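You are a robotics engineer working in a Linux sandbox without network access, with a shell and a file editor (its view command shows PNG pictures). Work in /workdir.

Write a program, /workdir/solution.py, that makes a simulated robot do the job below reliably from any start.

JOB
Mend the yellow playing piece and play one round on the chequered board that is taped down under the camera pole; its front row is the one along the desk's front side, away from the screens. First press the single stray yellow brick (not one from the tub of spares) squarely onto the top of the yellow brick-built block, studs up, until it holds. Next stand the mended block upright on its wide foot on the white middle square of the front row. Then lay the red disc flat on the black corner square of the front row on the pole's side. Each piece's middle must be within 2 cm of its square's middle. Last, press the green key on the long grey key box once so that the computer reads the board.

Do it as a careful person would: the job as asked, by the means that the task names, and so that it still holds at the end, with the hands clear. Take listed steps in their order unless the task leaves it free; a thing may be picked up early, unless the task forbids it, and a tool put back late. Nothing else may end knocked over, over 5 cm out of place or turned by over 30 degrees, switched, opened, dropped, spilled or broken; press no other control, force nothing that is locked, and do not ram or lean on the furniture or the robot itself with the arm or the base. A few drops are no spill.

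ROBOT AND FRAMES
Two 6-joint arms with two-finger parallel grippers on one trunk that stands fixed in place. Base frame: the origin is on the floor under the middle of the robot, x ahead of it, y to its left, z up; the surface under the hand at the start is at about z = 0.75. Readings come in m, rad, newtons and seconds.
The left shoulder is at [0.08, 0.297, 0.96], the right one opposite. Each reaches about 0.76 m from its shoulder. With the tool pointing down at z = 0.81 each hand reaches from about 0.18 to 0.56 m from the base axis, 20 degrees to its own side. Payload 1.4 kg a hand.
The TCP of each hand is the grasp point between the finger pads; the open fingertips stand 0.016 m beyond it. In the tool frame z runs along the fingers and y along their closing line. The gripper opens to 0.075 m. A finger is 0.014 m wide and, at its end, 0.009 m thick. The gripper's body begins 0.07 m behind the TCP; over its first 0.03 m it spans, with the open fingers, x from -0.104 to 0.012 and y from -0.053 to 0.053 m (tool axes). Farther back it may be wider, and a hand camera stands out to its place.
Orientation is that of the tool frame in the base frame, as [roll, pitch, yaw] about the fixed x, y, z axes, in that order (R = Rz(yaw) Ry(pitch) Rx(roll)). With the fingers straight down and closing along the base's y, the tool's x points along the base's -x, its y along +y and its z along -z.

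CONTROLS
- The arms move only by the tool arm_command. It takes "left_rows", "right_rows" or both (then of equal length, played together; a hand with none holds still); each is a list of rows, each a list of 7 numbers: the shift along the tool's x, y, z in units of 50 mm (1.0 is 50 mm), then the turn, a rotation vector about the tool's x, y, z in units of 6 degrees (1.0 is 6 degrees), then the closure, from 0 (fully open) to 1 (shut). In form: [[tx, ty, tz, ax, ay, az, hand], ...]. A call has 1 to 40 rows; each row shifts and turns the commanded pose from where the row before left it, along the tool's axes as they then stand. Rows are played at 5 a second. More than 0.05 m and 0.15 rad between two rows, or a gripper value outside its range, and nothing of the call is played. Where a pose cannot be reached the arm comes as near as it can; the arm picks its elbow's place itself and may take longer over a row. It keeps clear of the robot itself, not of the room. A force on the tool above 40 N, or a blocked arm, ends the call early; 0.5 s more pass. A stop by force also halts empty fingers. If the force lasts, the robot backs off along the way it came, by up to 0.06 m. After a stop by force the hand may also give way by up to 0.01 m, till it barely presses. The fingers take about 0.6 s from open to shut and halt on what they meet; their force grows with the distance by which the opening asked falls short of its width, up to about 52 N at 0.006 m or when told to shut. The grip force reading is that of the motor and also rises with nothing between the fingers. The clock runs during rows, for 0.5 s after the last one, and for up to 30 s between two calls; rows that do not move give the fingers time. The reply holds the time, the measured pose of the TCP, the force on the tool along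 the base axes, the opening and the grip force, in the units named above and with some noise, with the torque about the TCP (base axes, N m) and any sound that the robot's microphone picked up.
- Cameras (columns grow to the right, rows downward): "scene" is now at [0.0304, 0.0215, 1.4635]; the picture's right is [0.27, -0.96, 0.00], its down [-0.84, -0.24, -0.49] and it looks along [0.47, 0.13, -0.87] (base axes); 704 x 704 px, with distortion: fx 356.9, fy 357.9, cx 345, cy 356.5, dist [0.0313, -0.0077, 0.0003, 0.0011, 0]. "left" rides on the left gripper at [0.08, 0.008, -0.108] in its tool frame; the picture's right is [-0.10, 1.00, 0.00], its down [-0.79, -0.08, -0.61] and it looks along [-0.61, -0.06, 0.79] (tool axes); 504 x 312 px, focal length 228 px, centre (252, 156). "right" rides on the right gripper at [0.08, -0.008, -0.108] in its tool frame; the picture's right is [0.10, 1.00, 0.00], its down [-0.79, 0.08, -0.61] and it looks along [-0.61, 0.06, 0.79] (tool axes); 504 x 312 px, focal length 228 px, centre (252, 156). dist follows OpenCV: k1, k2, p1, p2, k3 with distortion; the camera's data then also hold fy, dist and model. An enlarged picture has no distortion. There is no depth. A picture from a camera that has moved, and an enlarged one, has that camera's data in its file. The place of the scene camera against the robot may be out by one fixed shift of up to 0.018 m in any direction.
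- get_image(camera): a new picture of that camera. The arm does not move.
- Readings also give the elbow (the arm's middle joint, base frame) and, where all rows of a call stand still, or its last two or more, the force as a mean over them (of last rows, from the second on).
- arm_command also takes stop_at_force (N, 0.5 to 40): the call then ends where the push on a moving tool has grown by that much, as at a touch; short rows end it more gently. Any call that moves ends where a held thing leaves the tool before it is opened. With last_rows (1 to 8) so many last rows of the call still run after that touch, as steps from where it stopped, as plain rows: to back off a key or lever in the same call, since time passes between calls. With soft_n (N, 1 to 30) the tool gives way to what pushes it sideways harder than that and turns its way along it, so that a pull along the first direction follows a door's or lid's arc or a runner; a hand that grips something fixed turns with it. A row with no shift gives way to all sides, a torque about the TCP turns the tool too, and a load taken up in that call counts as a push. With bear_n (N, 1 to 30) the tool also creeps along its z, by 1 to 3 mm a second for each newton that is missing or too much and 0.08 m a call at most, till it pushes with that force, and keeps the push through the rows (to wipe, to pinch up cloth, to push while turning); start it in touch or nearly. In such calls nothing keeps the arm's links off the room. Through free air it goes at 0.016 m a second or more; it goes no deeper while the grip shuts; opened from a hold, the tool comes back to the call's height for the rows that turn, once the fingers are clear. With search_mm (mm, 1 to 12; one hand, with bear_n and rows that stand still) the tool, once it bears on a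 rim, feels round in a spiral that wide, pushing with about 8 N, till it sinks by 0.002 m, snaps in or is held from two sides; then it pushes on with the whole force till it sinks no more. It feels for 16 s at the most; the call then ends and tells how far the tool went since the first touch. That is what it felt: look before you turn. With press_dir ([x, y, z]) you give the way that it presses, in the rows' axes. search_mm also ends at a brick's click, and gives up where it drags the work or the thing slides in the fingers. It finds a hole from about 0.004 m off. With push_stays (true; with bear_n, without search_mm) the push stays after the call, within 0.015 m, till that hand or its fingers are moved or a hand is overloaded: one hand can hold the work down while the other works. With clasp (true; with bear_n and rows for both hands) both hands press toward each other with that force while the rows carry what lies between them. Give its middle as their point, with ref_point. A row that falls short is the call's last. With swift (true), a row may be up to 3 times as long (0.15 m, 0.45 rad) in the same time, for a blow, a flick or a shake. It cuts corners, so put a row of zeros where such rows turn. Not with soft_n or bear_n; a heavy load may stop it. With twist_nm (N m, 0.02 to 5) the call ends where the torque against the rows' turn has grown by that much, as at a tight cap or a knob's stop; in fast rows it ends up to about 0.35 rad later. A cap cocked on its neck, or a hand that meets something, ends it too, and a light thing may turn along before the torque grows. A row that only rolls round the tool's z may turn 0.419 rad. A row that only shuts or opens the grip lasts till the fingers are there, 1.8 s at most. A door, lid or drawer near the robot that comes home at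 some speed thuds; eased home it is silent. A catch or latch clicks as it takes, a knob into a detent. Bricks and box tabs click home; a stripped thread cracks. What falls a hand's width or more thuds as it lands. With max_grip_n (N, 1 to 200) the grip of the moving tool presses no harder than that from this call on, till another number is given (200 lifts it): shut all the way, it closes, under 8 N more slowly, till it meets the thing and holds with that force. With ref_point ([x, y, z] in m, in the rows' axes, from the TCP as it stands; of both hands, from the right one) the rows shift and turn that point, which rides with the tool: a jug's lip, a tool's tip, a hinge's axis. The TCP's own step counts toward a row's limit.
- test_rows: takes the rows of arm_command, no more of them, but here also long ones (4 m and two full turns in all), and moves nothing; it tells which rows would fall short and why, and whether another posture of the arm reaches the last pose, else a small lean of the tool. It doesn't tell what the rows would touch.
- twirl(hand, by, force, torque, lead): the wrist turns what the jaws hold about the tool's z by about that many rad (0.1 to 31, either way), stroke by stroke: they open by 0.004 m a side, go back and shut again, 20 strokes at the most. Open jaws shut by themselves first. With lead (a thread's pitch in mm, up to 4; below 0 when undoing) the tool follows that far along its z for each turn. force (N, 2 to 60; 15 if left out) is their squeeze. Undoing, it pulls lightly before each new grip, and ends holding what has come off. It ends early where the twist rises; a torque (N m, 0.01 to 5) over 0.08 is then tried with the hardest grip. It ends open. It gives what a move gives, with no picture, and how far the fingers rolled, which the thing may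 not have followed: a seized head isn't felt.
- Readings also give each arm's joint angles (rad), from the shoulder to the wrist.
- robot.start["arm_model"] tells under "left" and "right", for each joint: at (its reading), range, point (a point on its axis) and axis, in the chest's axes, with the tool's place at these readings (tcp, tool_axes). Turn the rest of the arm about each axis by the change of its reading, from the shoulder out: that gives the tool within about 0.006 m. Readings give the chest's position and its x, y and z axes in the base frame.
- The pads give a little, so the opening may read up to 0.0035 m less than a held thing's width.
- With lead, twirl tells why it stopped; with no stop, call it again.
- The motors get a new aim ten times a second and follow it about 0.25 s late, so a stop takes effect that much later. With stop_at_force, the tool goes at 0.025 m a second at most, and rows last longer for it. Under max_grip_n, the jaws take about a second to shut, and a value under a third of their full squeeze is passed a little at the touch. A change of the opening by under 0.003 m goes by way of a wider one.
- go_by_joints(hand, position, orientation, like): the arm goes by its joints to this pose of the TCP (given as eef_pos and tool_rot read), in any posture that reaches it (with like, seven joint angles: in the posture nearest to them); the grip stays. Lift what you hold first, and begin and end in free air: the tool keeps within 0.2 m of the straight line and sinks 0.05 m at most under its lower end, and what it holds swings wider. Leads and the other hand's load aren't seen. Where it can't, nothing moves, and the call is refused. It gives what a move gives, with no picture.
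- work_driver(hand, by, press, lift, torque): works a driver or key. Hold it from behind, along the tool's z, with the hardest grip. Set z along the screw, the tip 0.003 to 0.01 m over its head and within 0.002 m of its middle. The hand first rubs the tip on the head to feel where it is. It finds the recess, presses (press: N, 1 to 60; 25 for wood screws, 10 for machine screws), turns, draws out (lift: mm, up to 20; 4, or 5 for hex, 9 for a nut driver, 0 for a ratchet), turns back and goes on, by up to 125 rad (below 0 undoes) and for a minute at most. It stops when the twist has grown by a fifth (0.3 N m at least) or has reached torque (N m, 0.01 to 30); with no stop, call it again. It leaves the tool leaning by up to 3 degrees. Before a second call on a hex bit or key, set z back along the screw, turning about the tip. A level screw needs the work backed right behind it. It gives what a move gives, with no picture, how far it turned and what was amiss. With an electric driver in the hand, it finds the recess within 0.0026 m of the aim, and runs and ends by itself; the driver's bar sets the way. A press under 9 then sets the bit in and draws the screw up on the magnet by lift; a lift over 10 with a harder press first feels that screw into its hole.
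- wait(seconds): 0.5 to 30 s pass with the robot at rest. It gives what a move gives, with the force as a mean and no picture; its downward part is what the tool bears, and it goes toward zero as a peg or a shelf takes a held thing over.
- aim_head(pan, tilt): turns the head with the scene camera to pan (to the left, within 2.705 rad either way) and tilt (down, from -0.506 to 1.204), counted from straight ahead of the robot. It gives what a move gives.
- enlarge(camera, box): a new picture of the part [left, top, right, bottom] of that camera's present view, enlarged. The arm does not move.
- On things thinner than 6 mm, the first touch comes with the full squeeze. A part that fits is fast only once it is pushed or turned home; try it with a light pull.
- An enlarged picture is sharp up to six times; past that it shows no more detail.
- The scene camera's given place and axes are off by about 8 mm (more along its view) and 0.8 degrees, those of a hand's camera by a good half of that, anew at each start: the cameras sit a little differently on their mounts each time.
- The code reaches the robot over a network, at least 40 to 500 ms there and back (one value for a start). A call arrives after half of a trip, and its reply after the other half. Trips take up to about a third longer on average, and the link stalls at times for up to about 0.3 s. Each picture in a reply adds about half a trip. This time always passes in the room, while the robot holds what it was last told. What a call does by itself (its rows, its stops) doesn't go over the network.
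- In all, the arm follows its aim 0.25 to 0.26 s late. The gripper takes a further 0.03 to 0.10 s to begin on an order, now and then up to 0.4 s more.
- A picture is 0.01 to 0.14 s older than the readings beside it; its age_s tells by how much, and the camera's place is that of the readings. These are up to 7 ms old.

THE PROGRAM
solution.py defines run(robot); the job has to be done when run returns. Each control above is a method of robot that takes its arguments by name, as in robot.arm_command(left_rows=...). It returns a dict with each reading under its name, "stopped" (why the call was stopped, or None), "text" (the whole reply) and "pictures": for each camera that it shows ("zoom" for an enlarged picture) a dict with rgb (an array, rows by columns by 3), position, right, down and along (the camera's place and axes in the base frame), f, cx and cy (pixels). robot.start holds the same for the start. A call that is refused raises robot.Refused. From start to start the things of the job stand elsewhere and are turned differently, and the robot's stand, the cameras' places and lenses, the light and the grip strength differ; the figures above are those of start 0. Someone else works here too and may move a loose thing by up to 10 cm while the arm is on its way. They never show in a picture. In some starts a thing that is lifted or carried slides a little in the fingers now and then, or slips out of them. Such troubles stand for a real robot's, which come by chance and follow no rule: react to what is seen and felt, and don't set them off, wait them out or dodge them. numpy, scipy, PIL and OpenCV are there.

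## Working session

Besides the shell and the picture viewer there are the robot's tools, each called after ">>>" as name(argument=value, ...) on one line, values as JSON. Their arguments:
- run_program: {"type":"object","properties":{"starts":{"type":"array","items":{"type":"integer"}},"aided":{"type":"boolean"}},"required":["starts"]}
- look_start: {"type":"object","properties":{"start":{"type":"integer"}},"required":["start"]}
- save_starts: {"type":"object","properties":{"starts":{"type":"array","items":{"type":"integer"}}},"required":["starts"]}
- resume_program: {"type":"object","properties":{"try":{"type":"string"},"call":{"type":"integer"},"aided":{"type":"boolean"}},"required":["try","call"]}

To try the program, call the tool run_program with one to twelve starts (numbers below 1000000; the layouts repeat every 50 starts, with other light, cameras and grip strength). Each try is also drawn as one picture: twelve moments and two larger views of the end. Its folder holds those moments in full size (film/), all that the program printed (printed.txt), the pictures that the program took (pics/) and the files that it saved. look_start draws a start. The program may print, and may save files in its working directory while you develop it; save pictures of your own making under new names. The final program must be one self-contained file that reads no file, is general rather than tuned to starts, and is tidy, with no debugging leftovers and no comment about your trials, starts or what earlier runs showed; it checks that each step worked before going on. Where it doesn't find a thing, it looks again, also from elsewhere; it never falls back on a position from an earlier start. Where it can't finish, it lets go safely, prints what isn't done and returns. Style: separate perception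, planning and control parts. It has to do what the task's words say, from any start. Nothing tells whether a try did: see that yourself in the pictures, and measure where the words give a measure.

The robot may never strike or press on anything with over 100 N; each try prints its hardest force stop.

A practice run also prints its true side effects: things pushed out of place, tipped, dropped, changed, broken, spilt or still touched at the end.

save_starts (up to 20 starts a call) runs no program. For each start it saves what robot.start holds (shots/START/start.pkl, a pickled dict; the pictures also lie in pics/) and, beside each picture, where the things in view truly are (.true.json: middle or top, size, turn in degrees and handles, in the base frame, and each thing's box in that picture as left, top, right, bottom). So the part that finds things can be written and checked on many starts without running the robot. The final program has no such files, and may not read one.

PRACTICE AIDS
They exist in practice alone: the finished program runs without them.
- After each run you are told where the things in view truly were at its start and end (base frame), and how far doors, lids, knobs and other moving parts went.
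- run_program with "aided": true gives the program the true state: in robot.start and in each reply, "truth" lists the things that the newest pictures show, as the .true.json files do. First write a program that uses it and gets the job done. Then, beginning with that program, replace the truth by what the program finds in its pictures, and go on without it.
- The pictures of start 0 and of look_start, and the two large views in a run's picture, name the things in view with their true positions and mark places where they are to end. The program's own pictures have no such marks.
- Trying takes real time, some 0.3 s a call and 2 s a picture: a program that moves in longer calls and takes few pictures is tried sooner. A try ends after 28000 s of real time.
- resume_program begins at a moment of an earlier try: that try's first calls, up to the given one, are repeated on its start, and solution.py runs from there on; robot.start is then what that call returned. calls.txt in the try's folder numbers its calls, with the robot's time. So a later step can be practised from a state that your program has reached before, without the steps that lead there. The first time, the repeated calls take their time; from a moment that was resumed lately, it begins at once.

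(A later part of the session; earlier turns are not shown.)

View /workdir/dev/m1.png

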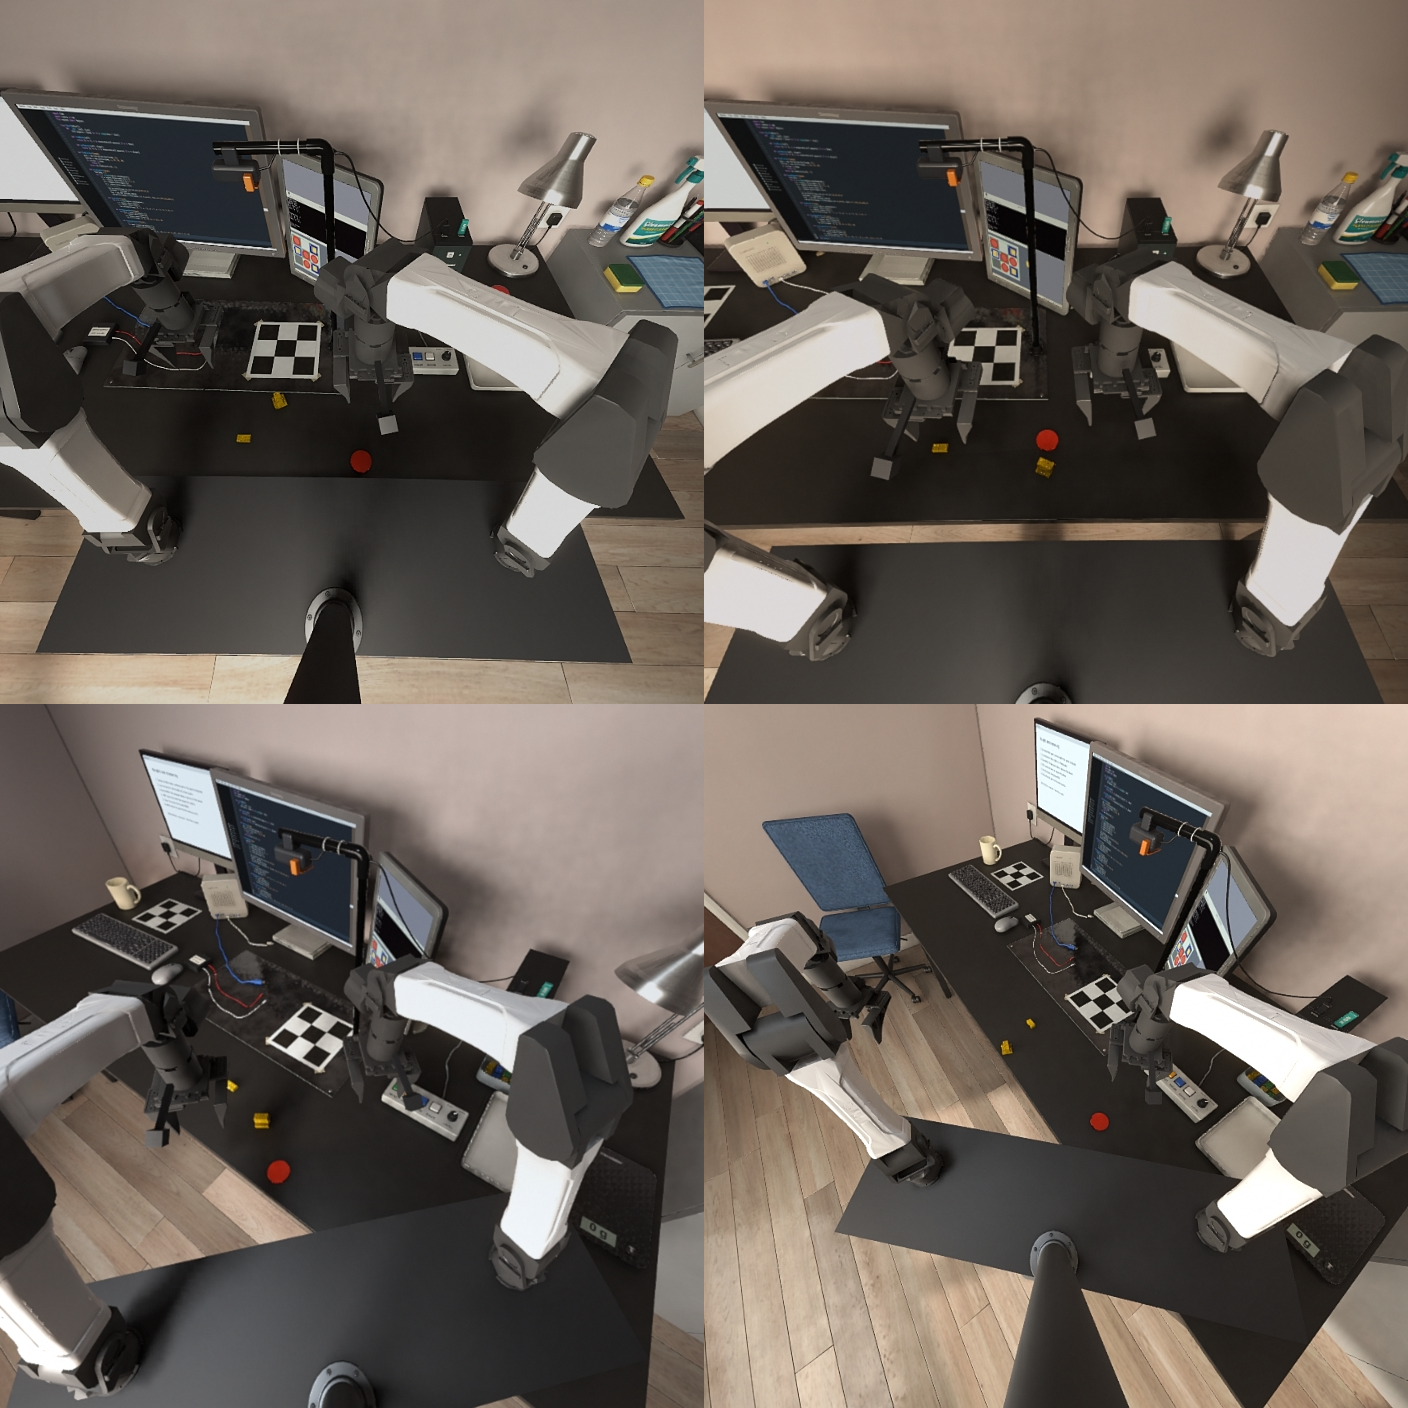

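View /workdir/dev/m2.png

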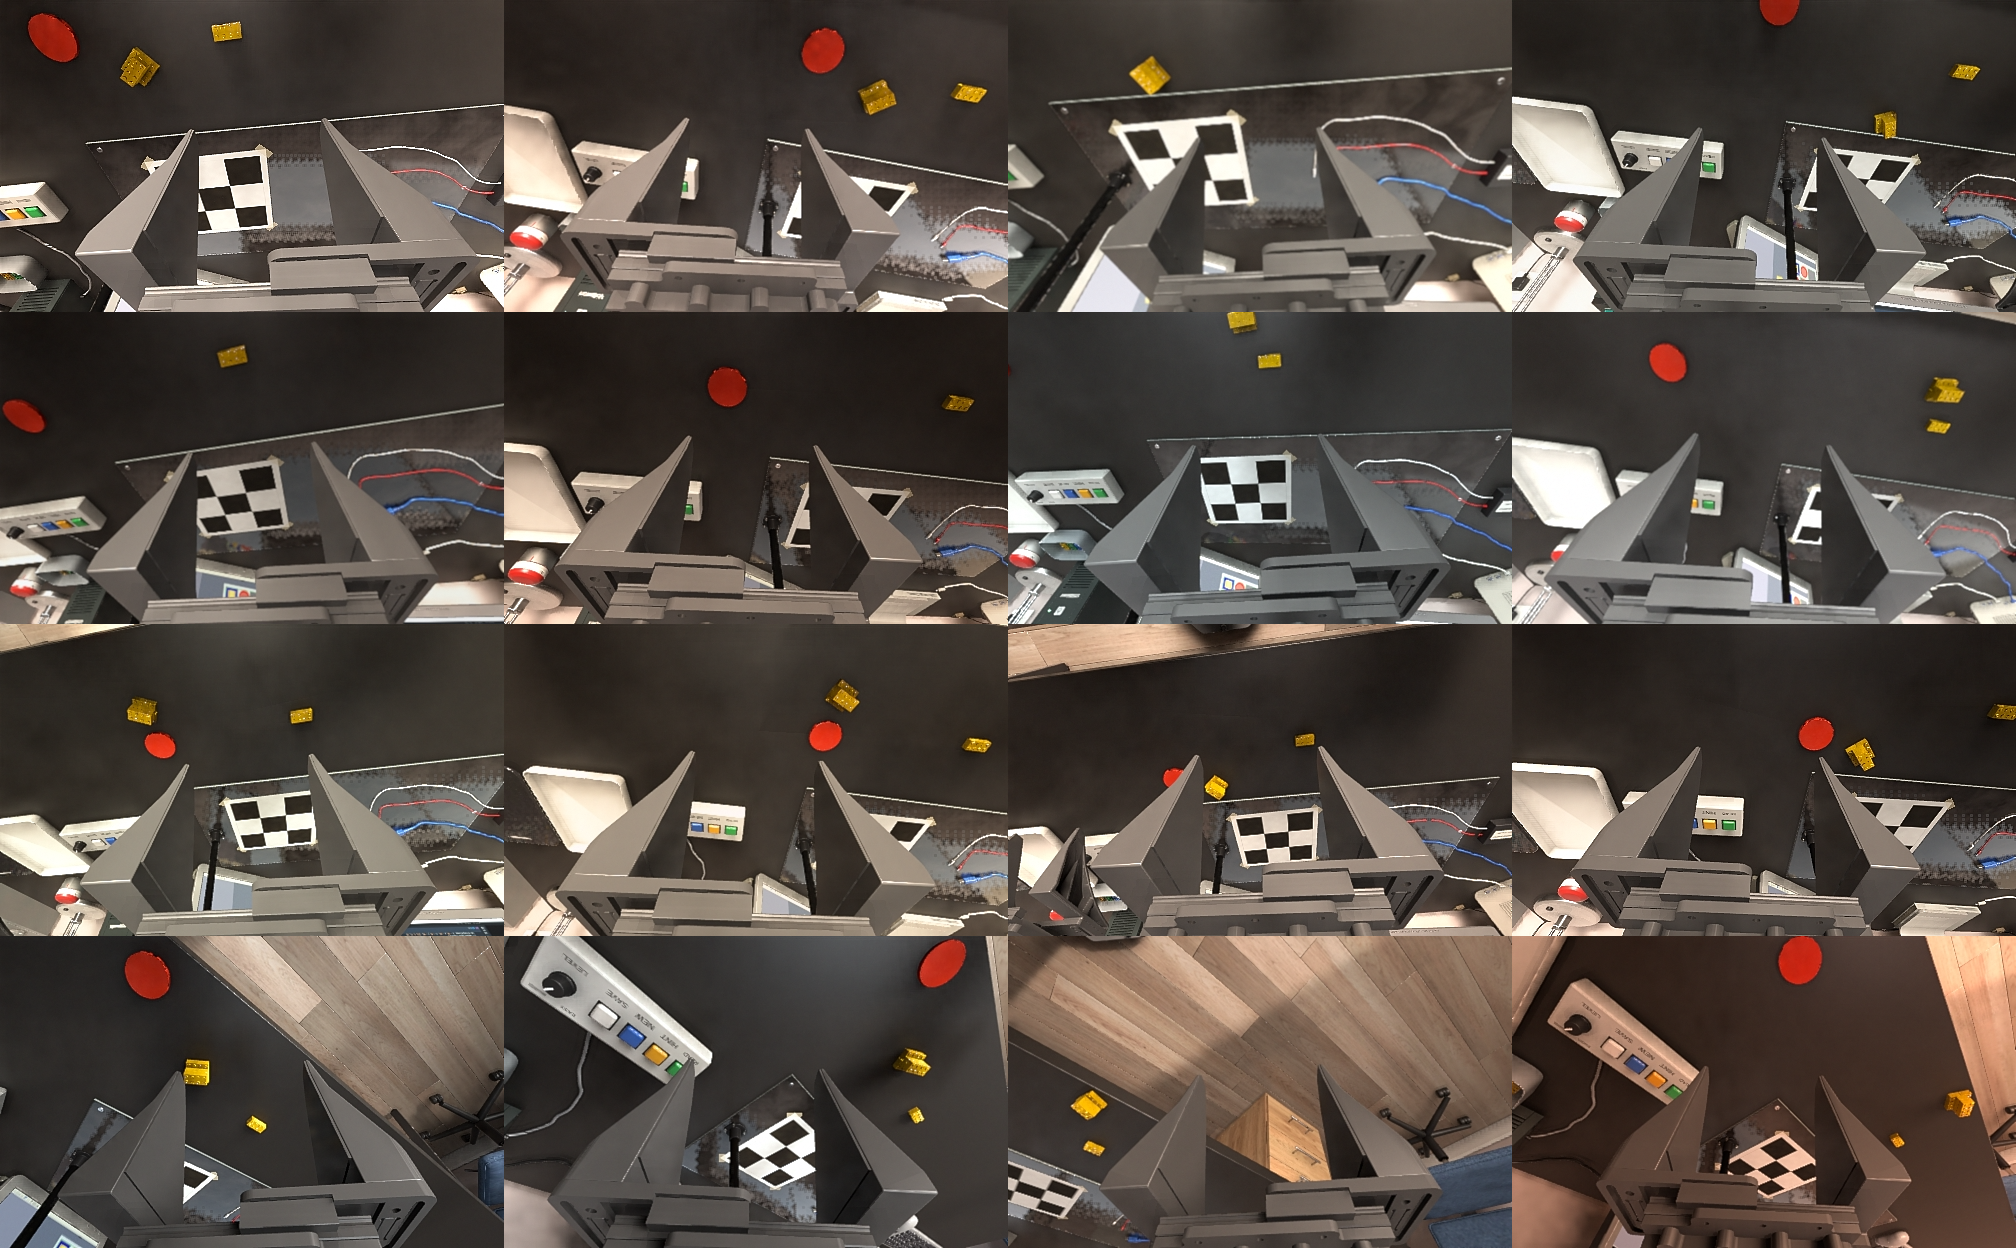

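```bash
cd /workdir; cat > solution.py <<'E'
import numpy as np, os, time
from scipy.spatial.transform import Rotation as Rot
np.set_printoptions(precision=4,suppress=True,linewidth=200)
def show(tag,r,h='left'):
    print(tag, 't',r['time'], r[h+'_eef_pos'], r[h+'_tool_rot'], 'F',r[h+'_wrist_force'], 'op',r[h+'_opening'],r[h+'_gripper_force'], r['stopped'], list(r.get('pictures',{})))
def run(robot):
    print(os.getcwd(), os.listdir('.'), os.path.exists('/workdir/dev'))
    print([m for m in dir(robot) if not m.startswith('_')])
    s=robot.start
    show('start',s)
    r=robot.arm_command(left_rows=[[0,0,0,0,0,0,0]]*2); show('still',r); print(r['text']); print(list(r))
    for i in range(3):
        r=robot.arm_command(left_rows=[[0,0,0,0,0,0,0]]*2); show('still',r)
    r=robot.test_rows(left_rows=[[-7,0,3,0,0,0,0]]); print(r)
    r=robot.arm_command(left_rows=[[0,-0.5,0.4,0,0,0,0]]*5); show('move',r)
    r=robot.wait(seconds=1); show('wait',r); print(r['text'])
    for i in range(3):
        r=robot.arm_command(left_rows=[[0,0.02,0,0,0,0,0]]); show('y+1mm',r)
    for i in range(3):
        r=robot.arm_command(left_rows=[[0,-0.02,0,0,0,0,0]]); show('y-1mm',r)
    r=robot.get_image(camera='left'); print({k:v for k,v in r.items() if k!='pictures'}); print({k:v for k,v in r['pictures']['left'].items() if k!='rgb'})
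    r=robot.enlarge(camera='left',box=[180,40,330,190]); print({k:v for k,v in r.items() if k!='pictures'}); print({k:(v if k!='rgb' else v.shape) for k,v in r['pictures']['zoom'].items()})
    r=robot.enlarge(camera='left',box=[210,90,294,142]); print({k:(v if k!='rgb' else v.shape) for k,v in r['pictures']['zoom'].items()})
    r=robot.enlarge(camera='left',box=[0,0,504,312]); print({k:(v if k!='rgb' else v.shape) for k,v in r['pictures']['zoom'].items()})
    r=robot.enlarge(camera='scene',box=[270,350,400,480]); print({k:(v if k!='rgb' else v.shape) for k,v in r['pictures']['zoom'].items()})
    r=robot.aim_head(pan=0,tilt=1.0); show('head',r); print(r['text'])
E
```

```text
(no output)
```

>>> run_program(starts=[0], aided=true)

```text
start 0: the program ran to its end; ended at 13 s after 19 calls; force stops 0; side effects: none; picture: runs/003_start0/film.png
truly, at the start (base frame, m): middle brick middle [0.296, 0.117, 0.774], turned 129.0 degrees; block middle [0.302, 0.122, 0.755], turned 129.0 degrees; front centre square top [0.479, 0.163, 0.753], turned -90.0 degrees; disc middle [0.254, 0.031, 0.753], turned -83.0 degrees; front right square top [0.479, 0.105, 0.753], turned -90.0 degrees; read key middle [0.499, -0.144, 0.782], slid to -0.0 (shut 0.0, open 0.002); top brick middle [0.27, 0.23, 0.755], turned -90.0 degrees; lower brick middle [0.296, 0.117, 0.764], turned 129.0 degrees; foot brick middle [0.29, 0.112, 0.755], turned 129.0 degrees; hint key middle [0.499, -0.178, 0.781], slid to -0.0 (shut 0.0, open 0.002); new key middle [0.499, -0.212, 0.781], slid to -0.0 (shut 0.0, open 0.002); key box middle [0.495, -0.22, 0.765], turned -90.0 degrees; save key middle [0.499, -0.246, 0.781], slid to -0.0 (shut 0.0, open 0.002); level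 dial middle [0.497, -0.29, 0.788], turned to 0.0 degrees (shut 0.0, open 70.0); white wire middle [0.5, 0.5, 0.754]; camera shutter middle [0.523, 0.141, 1.225], slid to 0.022 (shut 0.0, open 0.022)
truly, at the end (base frame, m): middle brick middle [0.296, 0.117, 0.774], turned 129.0 degrees; block middle [0.302, 0.122, 0.755], turned 129.0 degrees; front centre square top [0.479, 0.163, 0.753], turned -90.0 degrees; disc middle [0.254, 0.031, 0.753], turned -83.0 degrees; front right square top [0.479, 0.105, 0.753], turned -90.0 degrees; read key middle [0.499, -0.144, 0.782], slid to -0.0 (shut 0.0, open 0.002); lower brick middle [0.296, 0.117, 0.764], turned 129.0 degrees; foot brick middle [0.29, 0.112, 0.755], turned 129.0 degrees; top brick middle [0.27, 0.23, 0.755], turned -90.0 degrees; hint key middle [0.499, -0.178, 0.781], slid to -0.0 (shut 0.0, open 0.002); new key middle [0.499, -0.212, 0.781], slid to -0.0 (shut 0.0, open 0.002); key box middle [0.495, -0.22, 0.765], turned -90.0 degrees; save key middle [0.499, -0.246, 0.781], slid to -0.0 (shut 0.0, open 0.002); level dial middle [0.497, -0.29, 0.788], turned to 0.0 degrees (shut 0.0, open 70.0); camera lead middle [0.659, -0.126, 1.079]; camera shutter middle [0.523, 0.141, 1.225], slid to 0.022 (shut 0.0, open 0.022)
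truly, parts that move: read key slides from 0 (shut) to 2 (open) mm: -0 at the start, -0 to -0 on the way, -0 at the end; hint key slides from 0 (shut) to 2 (open) mm: -0 at the start, -0 to -0 on the way, -0 at the end; new key slides from 0 (shut) to 2 (open) mm: -0 at the start, -0 to -0 on the way, -0 at the end; save key slides from 0 (shut) to 2 (open) mm: -0 at the start, -0 to -0 on the way, -0 at the end; level dial turns from 0 (shut) to 70 (open) degrees: 0 at the start, 0 to 0 on the way, 0 at the end; camera shutter slides from 0 (shut) to 22 (open) mm: 22 at the start, 22 to 22 on the way, 22 at the end
: [0.0, 0.0, -1.0], 'now': -0.0, 'shut_open': [0.0, 0.002]}, {'name': 'level dial', 'centre': [0.497, -0.29, 0.788], 'handles': [[0.497, -0.29, 0.791]], 'moves': 'turns', 'axis': [0.0, 0.0, 1.0], 'pivot': [0.497, -0.29, 0.78], 'now': 0.0, 'shut_open': [0.0, 70.0]}, {'name': 'camera lead', 'centre': [0.659, -0.126, 1.079], 'corners': [[0.805, -0.286, 0.978], [0.548, 0.008, 1.257], [0.548, 0.008, 1.257], [0.805, -0.286, 0.978]], 'top_z': 1.257}, {'name': 'camera shutter', 'centre': [0.523, 0.141, 1.225], 'handles': [[0.51, 0.141, 1.229]], 'moves': 'slides', 'axis': [0.0, -1.0, 0.0], 'now': 0.022, 'shut_open': [0.0, 0.022]}]}
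{'position': array([0.2244, 0.1329, 0.9554]), 'right': array([ 0.1019,  0.9947, -0.0141]), 'down': array([ 0.785 , -0.0718,  0.6153]), 'along': array([ 0.6111, -0.0737, -0.7882]), 'f': 473.8, 'cx': 245.8, 'cy': 241.3, 'age_s': 0.107, 'rgb': (312, 504, 3)}
{'position': array([0.2244, 0.133 , 0.9554]), 'right': array([ 0.1019,  0.9947, -0.0141]), 'down': array([ 0.7849, -0.0717,  0.6154]), 'along': array([ 0.6112, -0.0738, -0.7881]), 'f': 1366.8, 'cx': 252.0, 'cy': 396.0, 'age_s': 0.11, 'rgb': (312, 504, 3)}
{'position': array([0.2244, 0.133 , 0.9554]), 'right': array([ 0.1019,  0.9947, -0.0142]), 'down': array([ 0.7849, -0.0717,  0.6155]), 'along': array([ 0.6112, -0.0738, -0.788 ]), 'f': 227.8, 'cx': 252.0, 'cy': 156.0, 'age_s': 0.09, 'rgb': (312, 504, 3)}
{'position': array([0.0304, 0.0215, 1.4635]), 'right': array([ 0.2711, -0.9626,  0.    ]), 'down': array([-0.8416, -0.237 , -0.4853]), 'along': array([ 0.4671,  0.1315, -0.8744]), 'f': 1934.4, 'cx': 406.0, 'cy': 37.0, 'age_s': 0.108, 'rgb': (704, 704, 3)}
head t 13.2 [0.3049, 0.1236, 0.8481] [-3.126, 0.003, 3.136] F [-2.6, 2.0, -0.1] op 0.0749 0.1 None []
time: 13.2
left_eef_pos: [0.3049, 0.1236, 0.8481]
left_tool_rot: [-3.126, 0.003, 3.136]
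left_wrist_force: [-2.6, 2.0, -0.1]
left_moment: [-0.01, 0.03, -0.08]
left_opening: 0.0749
left_gripper_force: 0.1
left_joint angles: [0.543, 0.361, 0.0, 1.939, 0.831, 1.559, 0.538]
left_elbow: [0.1551, 0.2428, 1.2074]
right_eef_pos: [0.2728, -0.0302, 0.9455]
right_tool_rot: [3.138, 0.01, -3.14]
right_wrist_force: [0.4, -0.1, 0.5]
right_moment: [-0.01, 0.02, -0.02]
right_opening: 0.0749
right_gripper_force: 0.0
right_joint angles: [0.813, 0.384, 0.0, 1.501, 1.248, 1.576, 0.812]
right_elbow: [0.1455, -0.2144, 1.2041]
chest position: [-0.0001, -0.0003, 0.96]
chest axes: [[1.0, 0.0, 0.0], [0.0, 1.0, 0.0], [0.0, 0.0, 1.0]]
head pan, tilt: [0.002, 1.0]
```

```bash
cd /workdir; ls -R runs/003_start0 | head -80; cut -c1-400 runs/003_start0/printed.txt | head -70; cat runs/003_start0/calls.txt
```

```text
runs/003_start0:
calls.txt
film
film.png
pics
printed.txt
solution.py

runs/003_start0/film:
00_0s.png
01_0s.png
02_6s.png
03_6s.png
04_6s.png
05_6s.png
06_11s.png
07_11s.png
08_11s.png
09_11s.png
10_13s.png
11_13s.png

runs/003_start0/pics:
000_left.json
000_left.png
000_right.json
000_right.png
000_scene.json
000_scene.png
016_left.json
016_left.png
017_zoom.json
017_zoom.png
018_zoom.json
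018_zoom.png
019_zoom.json
019_zoom.png
020_zoom.json
020_zoom.png
/workdir/runs/003_start0 ['.link', 'solution.py', 'printed.txt', 'pics'] True
['Refused', 'start']
start t 0.0 [0.306, 0.2491, 0.9456] [-3.133, 0.006, 3.14] F [-0.4, 0.1, -0.2] op 0.0749 0.0 None ['scene', 'right', 'left']
still t 1.0 [0.306, 0.2493, 0.9456] [-3.133, 0.006, 3.14] F [0.3, 0.0, -1.0] op 0.0749 0.0 None []
time: 1.0
left_eef_pos: [0.306, 0.2493, 0.9456]
left_tool_rot: [-3.133, 0.006, 3.14]
left_wrist_force: [0.3, 0.0, -1.0]
left_mean force: [-0.28, 0.03, 0.05]
left_moment: [-0.01, -0.02, 0.02]
left_opening: 0.0749
left_gripper_force: 0.0
left_joint angles: [0.169, 0.087, 0.0, 1.869, 1.176, 1.564, 0.168]
left_elbow: [0.1022, 0.2944, 1.2226]
right_eef_pos: [0.2727, -0.0302, 0.9454]
right_tool_rot: [3.138, 0.01, -3.14]
right_wrist_force: [-1.1, 0.1, 0.7]
right_mean force: [-0.21, -0.04, -0.32]
right_moment: [-0.02, 0.01, 0.01]
right_opening: 0.0749
right_gripper_force: 0.0
right_joint angles: [0.813, 0.384, 0.0, 1.501, 1.248, 1.576, 0.812]
right_elbow: [0.1455, -0.2144, 1.2041]
left joints allow a turn about the tool's z of: [2.269, -1.92]
chest position: [-0.0001, -0.0003, 0.96]
chest axes: [[1.0, 0.0, 0.0], [0.0, 1.0, 0.0], [0.0, 0.0, 1.0]]
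head pan, tilt: [0.274, 1.065]
['stopped', 'text', 'time', 'left_eef_pos', 'left_tool_rot', 'left_wrist_force', 'left_mean force', 'left_moment', 'left_opening', 'left_gripper_force', 'left_joint angles', 'left_elbow', 'right_eef_pos', 'right_tool_rot', 'right_wrist_force', 'right_mean force', 'right_moment', 'right_opening', 'right_gripper_force', 'right_joint angles', 'right_elbow', "left joints allow a turn about the tool's 
still t 2.0 [0.306, 0.2493, 0.9456] [-3.133, 0.006, 3.14] F [0.9, -0.1, -0.3] op 0.0749 0.1 None []
still t 2.9 [0.306, 0.2493, 0.9456] [-3.133, 0.006, 3.14] F [0.1, 0.4, -0.2] op 0.0749 0.1 None []
still t 3.9 [0.306, 0.2493, 0.9456] [-3.133, 0.006, 3.14] F [0.3, 0.4, 0.2] op 0.0749 0.0 None []
{'stopped': None, 'text': 'left hand would fall short: row 1 (row 1: joint 4 at its end (1 is at the shoulder); short by 0.13 m and 0.0 rad; no clear posture reaches the last pose from here)', 'left hand would fall short': 'row 1 (row 1: joint 4 at its end (1 is at the shoulder); short by 0.13 m and 0.0 rad; no clear posture reaches the last pose from here)', 'truth': [{'name': 'middle brick', 'ce
move t 5.5 [0.3037, 0.1245, 0.8482] [-3.129, -0.002, 3.136] F [-4.8, 3.2, -0.4] op 0.0749 0.0 None []
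wait t 7.0 [0.3037, 0.1245, 0.8483] [-3.129, -0.002, 3.136] F [-3.1, 2.8, 0.9] op 0.0749 0.0 None []
time: 7.0
left_eef_pos: [0.3037, 0.1245, 0.8483]
left_tool_rot: [-3.129, -0.002, 3.136]
left_wrist_force: [-3.1, 2.8, 0.9]
left_mean force: [-3.12, 2.17, -0.04]
left_moment: [-0.06, 0.05, -0.02]
left_opening: 0.0749
left_gripper_force: 0.0
left_joint angles: [0.543, 0.361, 0.0, 1.939, 0.836, 1.559, 0.538]
left_elbow: [0.159, 0.2383, 1.2095]
right_eef_pos: [0.2728, -0.0302, 0.9455]
right_tool_rot: [3.138, 0.01, -3.14]
right_wrist_force: [-0.5, -0.6, -0.3]
right_mean force: [-0.03, 0.21, 0.15]
right_moment: [0.01, -0.01, 0.02]
right_opening: 0.0749
right_gripper_force: 0.1
right_joint angles: [0.813, 0.384, 0.0, 1.501, 1.248, 1.576, 0.812]
right_elbow: [0.1455, -0.2144, 1.2041]
chest position: [-0.0001, -0.0003, 0.96]
chest axes: [[1.0, 0.0, 0.0], [0.0, 1.0, 0.0], [0.0, 0.0, 1.0]]
head pan, tilt: [0.274, 1.065]
y+1mm t 7.8 [0.3037, 0.1244, 0.8483] [-3.129, -0.002, 3.136] F [-2.8, 2.3, 0.0] op 0.0749 0.1 None []
y+1mm t 8.5 [0.3047, 0.1248, 0.8481] [-3.127, 0.0, 3.138] F [-2.8, 0.4, -0.1] op 0.0749 0.0 None []
y+1mm t 9.3 [0.3056, 0.1247, 0.8482] [-3.126, 0.003, 3.14] F [-0.6, -0.6, 1.4] op 0.0749 0.0 None []
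y-1mm t 10.0 [0.3051, 0.1243, 0.8482] [-3.126, 0.003, 3.138] F [-1.9, 0.8, -0.1] op 0.0749 0.1 None []
y-1mm t 10.8 [0.3052, 0.1243, 0.8482] [-3.126, 0.003, 3.138] F [-0.8, 1.6, 0.1] op 0.0749 0.0 None []
y-1mm t 11.6 [0.3047, 0.1236, 0.848] [-3.128, 0.002, 3.136] F [-5.2, 3.7, 0.2] op 0.0749 0.0 None []
{'stopped': None, 'text': 'taken', 'taken': '', 'truth': [{'name': 'middle brick', 'centre': [0.296, 0.117, 0.774], 'size': [0.032, 0.016, 0.01], 'yaw': 129.0, 'tilt': 0, 'foot_top_z': [0.769, 0.779]}, {'name': 'block', 'centre': [0.302, 0.122, 0.755], 'size': [0.032, 0.016, 0.01], 'yaw': 129.0, 'tilt': 0, 'foot_top_z': [0.75, 0.76]}, {'name': 'front centre square', 'top': [0.479, 0.163, 0.753], '
{'position': array([0.2243, 0.1329, 0.9554]), 'right': array([ 0.1021,  0.9946, -0.0139]), 'down': array([ 0.7852, -0.072 ,  0.6151]), 'along': array([ 0.6109, -0.0737, -0.7883]), 'f': 227.8, 'cx': 252.0, 'cy': 156.0, 'age_s': 0.093}
{'stopped': None, 'text': '2.08 times; it has an f, cx and cy of its own', '2.08 times; it has an f, cx and cy of its own': '', 'truth': [{'name': 'middle brick', 'centre': [0.296, 0.117, 0.774], 'size': [0.032, 0.016, 0.01], 'yaw': 129.0, 'tilt': 0, 'foot_top_z': [0.769, 0.779]}, {'name': 'block', 'centre': [0.302, 0.122, 0.755], 'size': [0.032, 0.016, 0.01], 'yaw': 129.0, 'tilt': 0, 'foot_top_z'
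{'position': array([0.2244, 0.1329, 0.9554]), 'right': array([ 0.1019,  0.9947, -0.0141]), 'down': array([ 0.785 , -0.0718,  0.6153]), 'along': array([ 0.6111, -0.0737, -0.7882]), 'f': 473.8, 'cx': 245.8, 'cy': 241.3, 'age_s': 0.107, 'rgb': (312, 504, 3)}
{'position': array([0.2244, 0.133 , 0.9554]), 'right': array([ 0.1019,  0.9947, -0.0141]), 'down': array([ 0.7849, -0.0717,  0.6154]), 'along': array([ 0.6112, -0.0738, -0.7881]), 'f': 1366.8, 'cx': 252.0, 'cy': 396.0, 'age_s': 0.11, 'rgb': (312, 504, 3)}
{'position': array([0.2244, 0.133 , 0.9554]), 'right': array([ 0.1019,  0.9947, -0.0142]), 'down': array([ 0.7849, -0.0717,  0.6155]), 'along': array([ 0.6112, -0.0738, -0.788 ]), 'f': 227.8, 'cx': 252.0, 'cy': 156.0, 'age_s': 0.09, 'rgb': (312, 504, 3)}
{'position': array([0.0304, 0.0215, 1.4635]), 'right': array([ 0.2711, -0.9626,  0.    ]), 'down': array([-0.8416, -0.237 , -0.4853]), 'along': array([ 0.4671,  0.1315, -0.8744]), 'f': 1934.4, 'cx': 406.0, 'cy': 37.0, 'age_s': 0.108, 'rgb': (704, 704, 3)}
head t 13.2 [0.3049, 0.1236, 0.8481] [-3.126, 0.003, 3.136] F [-2.6, 2.0, -0.1] op 0.0749 0.1 None []
1 1.0 s arm_command
2 2.0 s arm_command
3 2.9 s arm_command
4 3.9 s arm_command
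5 3.9 s test_rows
6 5.5 s arm_command
7 7.0 s wait
8 7.8 s arm_command
9 8.5 s arm_command
10 9.3 s arm_command
11 10.0 s arm_command
12 10.8 s arm_command
13 11.6 s arm_command
14 11.6 s get_image
15 11.7 s enlarge
16 11.7 s enlarge
17 11.8 s enlarge
18 11.9 s enlarge
19 13.2 s aim_head
```

```bash
cd /workdir; python3 -c "
from PIL import Image
d='runs/003_start0/pics/'
W=Image.new('RGB',(1008+704,704))
for k,n in enumerate(['016_left','017_zoom','018_zoom','019_zoom']):
    W.paste(Image.open(d+n+'.png'),((k%2)*504,(k//2)*312))
W.paste(Image.open(d+'020_zoom.png'),(1008,0))
W.save('dev/m1.png')
"
```

```text
(no output)
```

View /workdir/dev/m1.png

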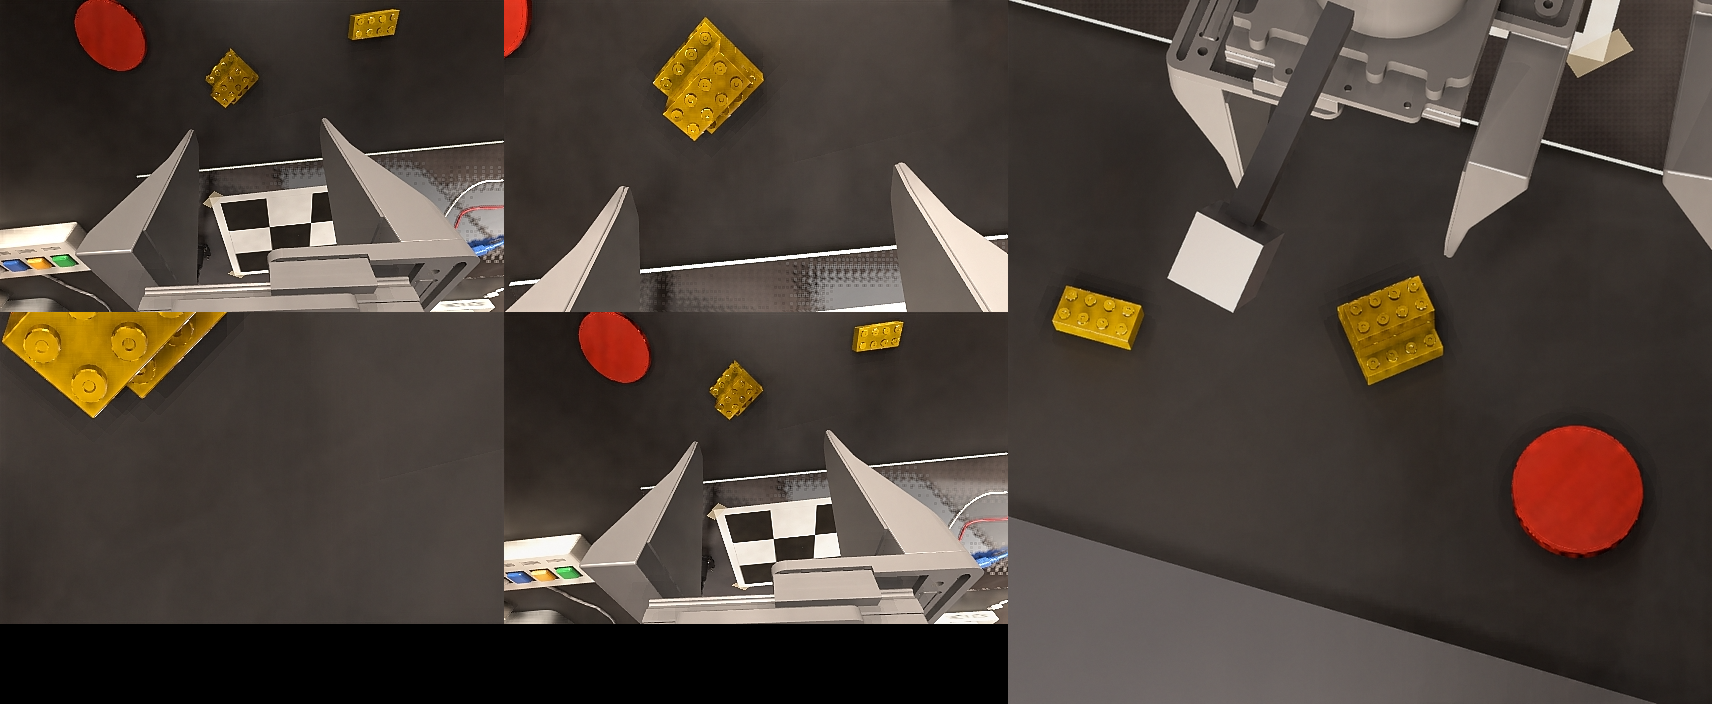

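View /workdir/runs/003_start0/film.png

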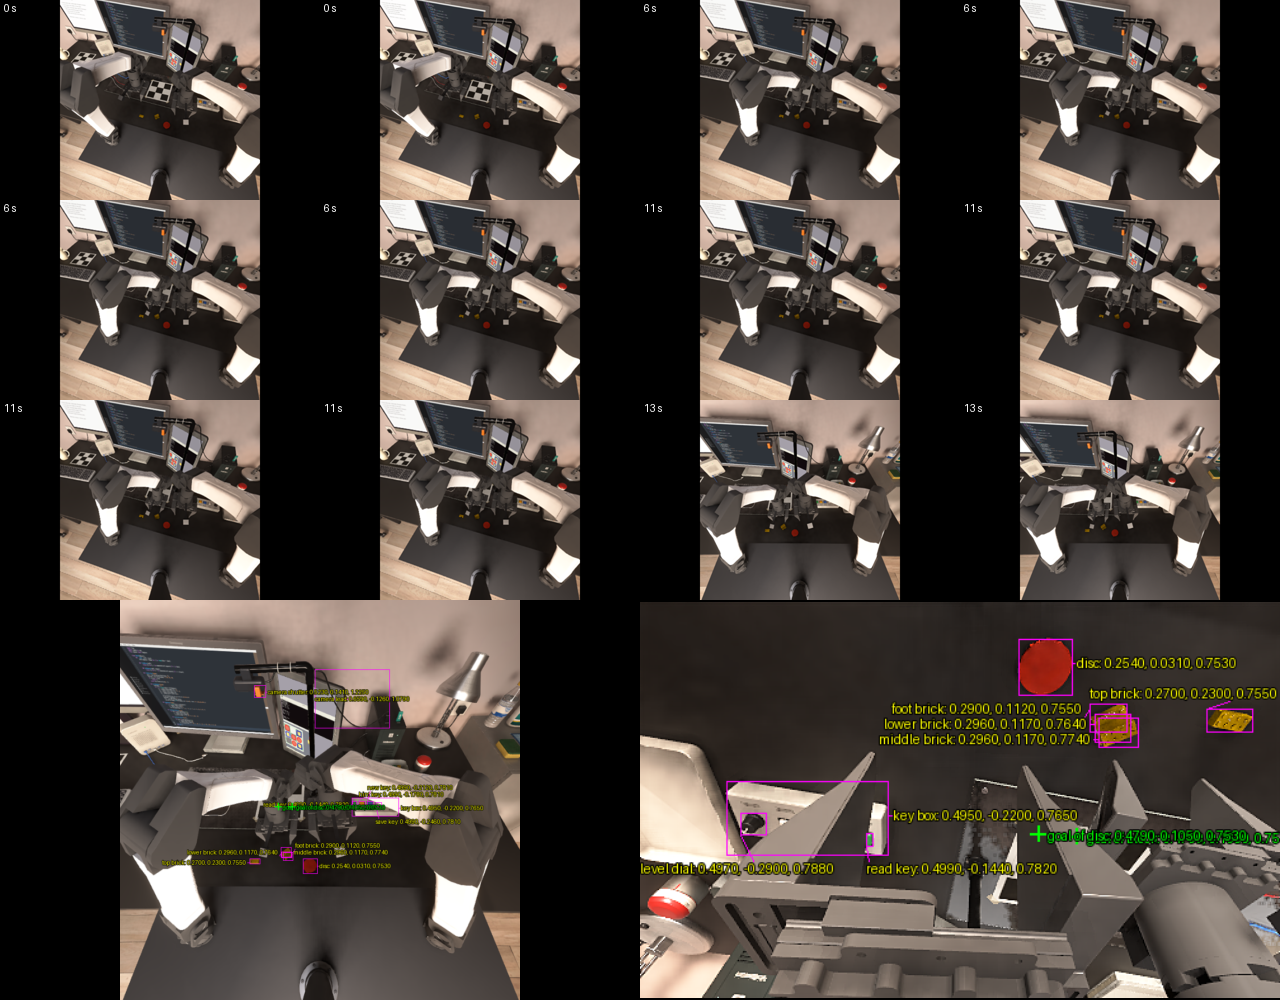

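```bash
cd /workdir; cat > dev/kin.py <<'E'
import numpy as np, pickle
from scipy.spatial.transform import Rotation as Rot
np.set_printoptions(precision=4,suppress=True,linewidth=200)
def rv(v): 
    v=np.asarray(v,float); a=np.linalg.norm(v)
    if a<1e-12: return np.eye(3)
    k=v/a; K=np.array([[0,-k[2],k[1]],[k[2],0,-k[0]],[-k[1],k[0],0]])
    return np.eye(3)+np.sin(a)*K+(1-np.cos(a))*K@K
class Chain:
    def __init__(s,start,h):
        m=start['arm_model'][h]; J=[0,1,3,4,5,6]; s.J=J
        c=np.array(start['chest position'])
        s.at=np.array(m['at'])[J]; s.rng=np.array(m['range'])[J]
        s.pt=np.array(m['point'])[J]+c; a=np.array(m['axis'])[J]; s.ax=a/np.linalg.norm(a,axis=1)[:,None]
        s.tcp=np.array(m['tcp'])+c; s.R0=Rot.from_matrix(np.array(m['tool_axes']).T).as_matrix()
    def fk(s,q,full=False):
        R=np.eye(3); t=np.zeros(3); P=[];A=[]
        for i in range(6):
            P.append(R@s.pt[i]+t); A.append(R@s.ax[i])
            Ri=rv(s.ax[i]*(q[i]-s.at[i])); t=t+R@(s.pt[i]-Ri@s.pt[i]); R=R@Ri
        p=R@s.tcp+t; Rt=R@s.R0
        if full:
            P=np.array(P);A=np.array(A)
            return p,Rt,P,A,np.vstack([np.cross(A,p-P).T,A.T])
        return p,Rt
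    def ik(s,p,R,q0=None):
        q=(s.at if q0 is None else q0).copy()
        for it in range(60):
            pp,RR,_,_,J=s.fk(q,True)
            e=np.r_[p-pp,0.3*Rot.from_matrix(R@RR.T).as_rotvec()]
            if np.linalg.norm(e)<1e-5: break
            J=J.copy();J[3:]*=0.3
            dq=np.linalg.solve(J.T@J+1e-5*np.eye(6),J.T@e); dq*=min(1,0.4/abs(dq).max())
            q=np.clip(q+dq,s.rng[:,0],s.rng[:,1])
        return q,np.linalg.norm(e)
def tool(yaw,lean=0):
    R0=np.diag([-1.,1,-1])
    return rv([0,0,yaw])@rv([0,-lean,0])@R0
if __name__=='__main__':
    s=pickle.load(open('shots/0/start.pkl','rb'))
    L=Chain(s,'left');Rr=Chain(s,'right')
    print(L.fk(np.array([0.543, 0.361, 1.939, 0.831, 1.559, 0.538])))
    for q in ([0,0,1.57,0,1.57,0],[0,0,3.05,0,1.57,0],[0,0,.035,0,1.57,0]):
        p,R,P,A,J=L.fk(np.array(q),True); print(p,'\n',P, np.linalg.norm(P[3]-P[1]))
    for r in (0.45,0.5,0.55,0.58,0.6,0.62,0.65,0.68):
      for z in (0.762,0.79):
        out=[]
        for psi in (0,30,60,90,110,130):
            best=None
            for lean in sorted(range(-60,61,3),key=abs):
                q,e=L.ik(np.array([0.06+r,0.3,z]),tool(np.radians(psi),np.radians(lean)))
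                if e<1e-4 and q[2]>0.5: best=(lean,np.round(q,1).tolist()); break
            out.append((psi,best if psi==0 or best is None else best[0]))
        print(r,z,out)
E
python3 dev/kin.py
```

```text
(array([0.3047, 0.1233, 0.8481]), array([[-1.    ,  0.0052,  0.003 ],
       [ 0.0051,  0.9999, -0.0155],
       [-0.0031, -0.0155, -0.9999]]))
[0.5653 0.2995 1.2404] 
 [[0.0599 0.2997 0.9191]
 [0.0799 0.2997 0.96  ]
 [0.0799 0.2997 1.224 ]
 [0.3249 0.2997 1.2843]
 [0.3989 0.2997 1.3238]
 [0.4342 0.2997 1.2844]] 0.4064049283037126
[0.1402 0.2995 0.7421] 
 [[0.0599 0.2997 0.9191]
 [0.0799 0.2997 0.96  ]
 [0.0799 0.2997 1.224 ]
 [0.1621 0.2997 0.9855]
 [0.2082 0.2997 0.9153]
 [0.1721 0.2997 0.8767]] 0.08607025071662862
[0.0808 0.2995 1.7097] 
 [[ 0.0599  0.2997  0.9191]
 [ 0.0799  0.2997  0.96  ]
 [ 0.0799  0.2997  1.224 ]
 [ 0.0284  0.2997  1.471 ]
 [-0.0084  0.2997  1.5464]
 [ 0.0323  0.2997  1.5802]] 0.5135901583037651
0.45 0.762 [(0, (0, [-0.0, 1.1, 1.0, 1.0, 1.6, -0.0])), (30, 0), (60, 0), (90, 0), (110, 0), (130, None)]
0.45 0.79 [(0, (0, [-0.0, 1.1, 1.0, 1.1, 1.6, -0.0])), (30, 0), (60, 0), (90, 0), (110, 0), (130, None)]
0.5 0.762 [(0, (6, [-0.0, 1.2, 0.7, 1.1, 1.6, -0.0])), (30, 3), (60, 0), (90, 0), (110, 0), (130, None)]
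0.5 0.79 [(0, (6, [-0.0, 1.2, 0.7, 1.2, 1.6, -0.0])), (30, 6), (60, 0), (90, 0), (110, 0), (130, None)]
0.55 0.762 [(0, (18, [-0.0, 1.2, 0.7, 0.8, 1.6, -0.0])), (30, 18), (60, 21), (90, None), (110, -6), (130, None)]
0.55 0.79 [(0, (18, [-0.0, 1.2, 0.7, 0.9, 1.6, -0.0])), (30, 18), (60, 24), (90, None), (110, -9), (130, None)]
0.58 0.762 [(0, (24, [-0.0, 1.3, 0.7, 0.8, 1.6, -0.0])), (30, 24), (60, 36), (90, None), (110, None), (130, None)]
0.58 0.79 [(0, (24, [-0.0, 1.3, 0.6, 0.9, 1.6, -0.0])), (30, 27), (60, 39), (90, None), (110, None), (130, None)]
0.6 0.762 [(0, (27, [-0.0, 1.4, 0.5, 0.8, 1.6, -0.0])), (30, 30), (60, 48), (90, None), (110, None), (130, None)]
0.6 0.79 [(0, (30, [-0.0, 1.2, 0.7, 0.7, 1.6, -0.0])), (30, 33), (60, 51), (90, None), (110, None), (130, None)]
0.62 0.762 [(0, (33, [-0.0, 1.3, 0.6, 0.6, 1.6, -0.0])), (30, 36), (60, None), (90, None), (110, None), (130, None)]
0.62 0.79 [(0, (33, [-0.0, 1.3, 0.6, 0.7, 1.6, -0.0])), (30, 36), (60, None), (90, None), (110, None), (130, None)]
0.65 0.762 [(0, (42, [-0.0, 1.3, 0.7, 0.4, 1.6, -0.0])), (30, 45), (60, None), (90, None), (110, None), (130, None)]
0.65 0.79 [(0, (42, [-0.0, 1.3, 0.7, 0.4, 1.6, -0.0])), (30, 45), (60, None), (90, None), (110, None), (130, None)]
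0.68 0.762 [(0, (48, [-0.0, 1.4, 0.5, 0.3, 1.6, -0.0])), (30, 57), (60, None), (90, None), (110, None), (130, None)]
0.68 0.79 [(0, (48, [-0.0, 1.4, 0.5, 0.4, 1.6, -0.0])), (30, 57), (60, None), (90, None), (110, None), (130, None)]
```

```bash
cd /workdir; cat > dev/lib.py <<'E'
import numpy as np, pickle
from scipy.spatial.transform import Rotation as Rot
from kin import *
def rvec(R): return Rot.from_matrix(R).as_rotvec()
class Rig:
    def __init__(s,robot):
        s.robot=robot; s.last=robot.start; s.log=[]; s.n=0
        s.model=robot.start
        s.ch={h:Chain(robot.start,h) for h in('left','right')}
        s.cmd={h:s.pose(h) for h in s.ch}; s.grip={h:0. for h in s.ch}
    def pose(s,h):
        return np.array(s.last[h+'_eef_pos']),Rot.from_euler('xyz',s.last[h+'_tool_rot']).as_matrix()
    def q(s,h): return np.array(s.last[h+'_joint angles'])[[0,1,3,4,5,6]]
    def rows(s,h,poses,grip=None):
        if grip is not None: s.grip[h]=grip
        p,R=s.cmd[h]; out=[]
        for p2,R2 in poses:
            out.append([*(R.T@(p2-p)/0.05),*(rvec(R.T@R2)/np.radians(6)),s.grip[h]]); p,R=p2,R2
        s.cmd[h]=(p,R); return [[float(x) for x in r] for r in out]
    def play(s,h,poses,grip=None,**kw):
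        for i in range(0,len(poses),40):
            r=s.robot.arm_command(**{h+'_rows':s.rows(h,poses[i:i+40],grip)},**kw); s.last=r
            s.log.append(dict(kind='move',h=h,cmd=s.cmd[h],r={k:v for k,v in r.items() if k!='pictures'}))
            if r['stopped']: print('STOP',r['stopped']); s.cmd[h]=s.pose(h); break
        return r
    def line(s,h,p,R=None,step=0.025,rstep=0.1,hold=0,**kw):
        p0,R0=s.cmd[h]; p=np.array(p,float); R=R0 if R is None else R
        w=rvec(R0.T@R); n=int(max(1,np.ceil(np.linalg.norm(p-p0)/step),np.ceil(np.linalg.norm(w)/rstep)))
        return s.play(h,[(p0+(p-p0)*k/n,R0@rv(w*k/n)) for k in range(1,n+1)]+[(p,R)]*hold,**kw)
    def shot(s,cam,box=None,tag=''):
        r=s.robot.get_image(camera=cam) if box is None else s.robot.enlarge(camera=cam,box=[float(b) for b in box])
        pic=list(r['pictures'].values())[0]
        s.log.append(dict(kind='pic',cam=cam,tag=tag,pic=pic,truth=r.get('truth'),r={k:v for k,v in s.last.items() if k not in('pictures','truth')}))
        return pic
    def save(s): pickle.dump(dict(log=s.log,start=s.model),open('log.pkl','wb'))
    def show(s,tag,h):
        r=s.last; p,R=s.pose(h); pc,Rc=s.cmd[h]
        print(tag,'t',r['time'],p,'err mm',np.round((p-pc)*1e3,1),'deg',np.round(np.degrees(rvec(R@Rc.T)),2),'F',r[h+'_wrist_force'],'op',r[h+'_opening'],r[h+'_gripper_force'],r['stopped'])
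def camR(pic): return np.array([pic['right'],pic['down'],pic['along']]).T
def project(pic,P):
    X=(np.atleast_2d(P)-pic['position'])@camR(pic)
    return np.c_[pic['f']*X[:,0]/X[:,2]+pic['cx'],pic.get('fy',pic['f'])*X[:,1]/X[:,2]+pic['cy']]
def truth(r):
    return {t['name']:t for t in r['truth']}
E
cat > solution.py <<'E'
import sys; sys.path.insert(0,'/workdir/dev')
from lib import *
def run(robot):
    g=Rig(robot); T=truth(robot.start); rng=np.random.default_rng(1)
    g.line('right',[0.25,-0.35,0.95],tool(0)); g.show('r','right')
    h='left'
    c=np.array(T['front centre square']['top'])+[0.058,0,0]
    # board views
    for k in range(22):
        yaw=np.radians(rng.uniform(-60,30)); lean=np.radians(rng.uniform(-5,25)); R=tool(yaw,lean)@rv([np.radians(rng.uniform(-10,10)),0,0])
        d=rng.uniform(0.27,0.32)
        view=R@np.array([-0.33,-0.06,0.94]); cam=c-view*d; p=cam-R@np.array([0.08,0.008,-0.108])
        q,e=g.ch[h].ik(p,R)
        if e>1e-4 or q[2]<0.45 or p[2]<0.83: continue
        g.line(h,p,R,hold=1); g.show('v%d'%k,h)
        g.shot(h,[126,0,378,156],'board')
    b=np.array(T['top brick']['centre'])
    g.line(h,[b[0],b[1],0.9],tool(0)); g.line(h,[b[0],b[1],0.80],tool(0),hold=1); g.show('over',h)
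    g.shot(h,None,'full')
    g.shot(h,[150,100,234,152],'tip'); g.shot(h,[290,95,374,147],'tip')
    g.shot('scene',[240,330,357,447],'hand')
    p0=g.cmd[h][0]
    for ax in range(3):
        for d in [1,2,3,4,6,4,3,2,1,0,-1,-2,-3,-4,-6,-4,-2,0]:
            p=p0.copy(); p[ax]+=d*1e-3
            g.line(h,p); g.show('ax%d %d'%(ax,d),h)
            if d%2==0: g.shot(h,[195,70,321,148],'fine')
    g.line(h,p0,grip=1,hold=3); g.shot(h,[210,95,294,147],'shut'); g.shot(h,None,'full'); g.show('shut',h)
    g.line('right',[0.30,0.05,0.83],tool(np.radians(90),np.radians(25))); g.shot('right',None,'full'); g.shot('right',[150,30,350,154],'side')
    g.save()
E
```

```text
(no output)
```

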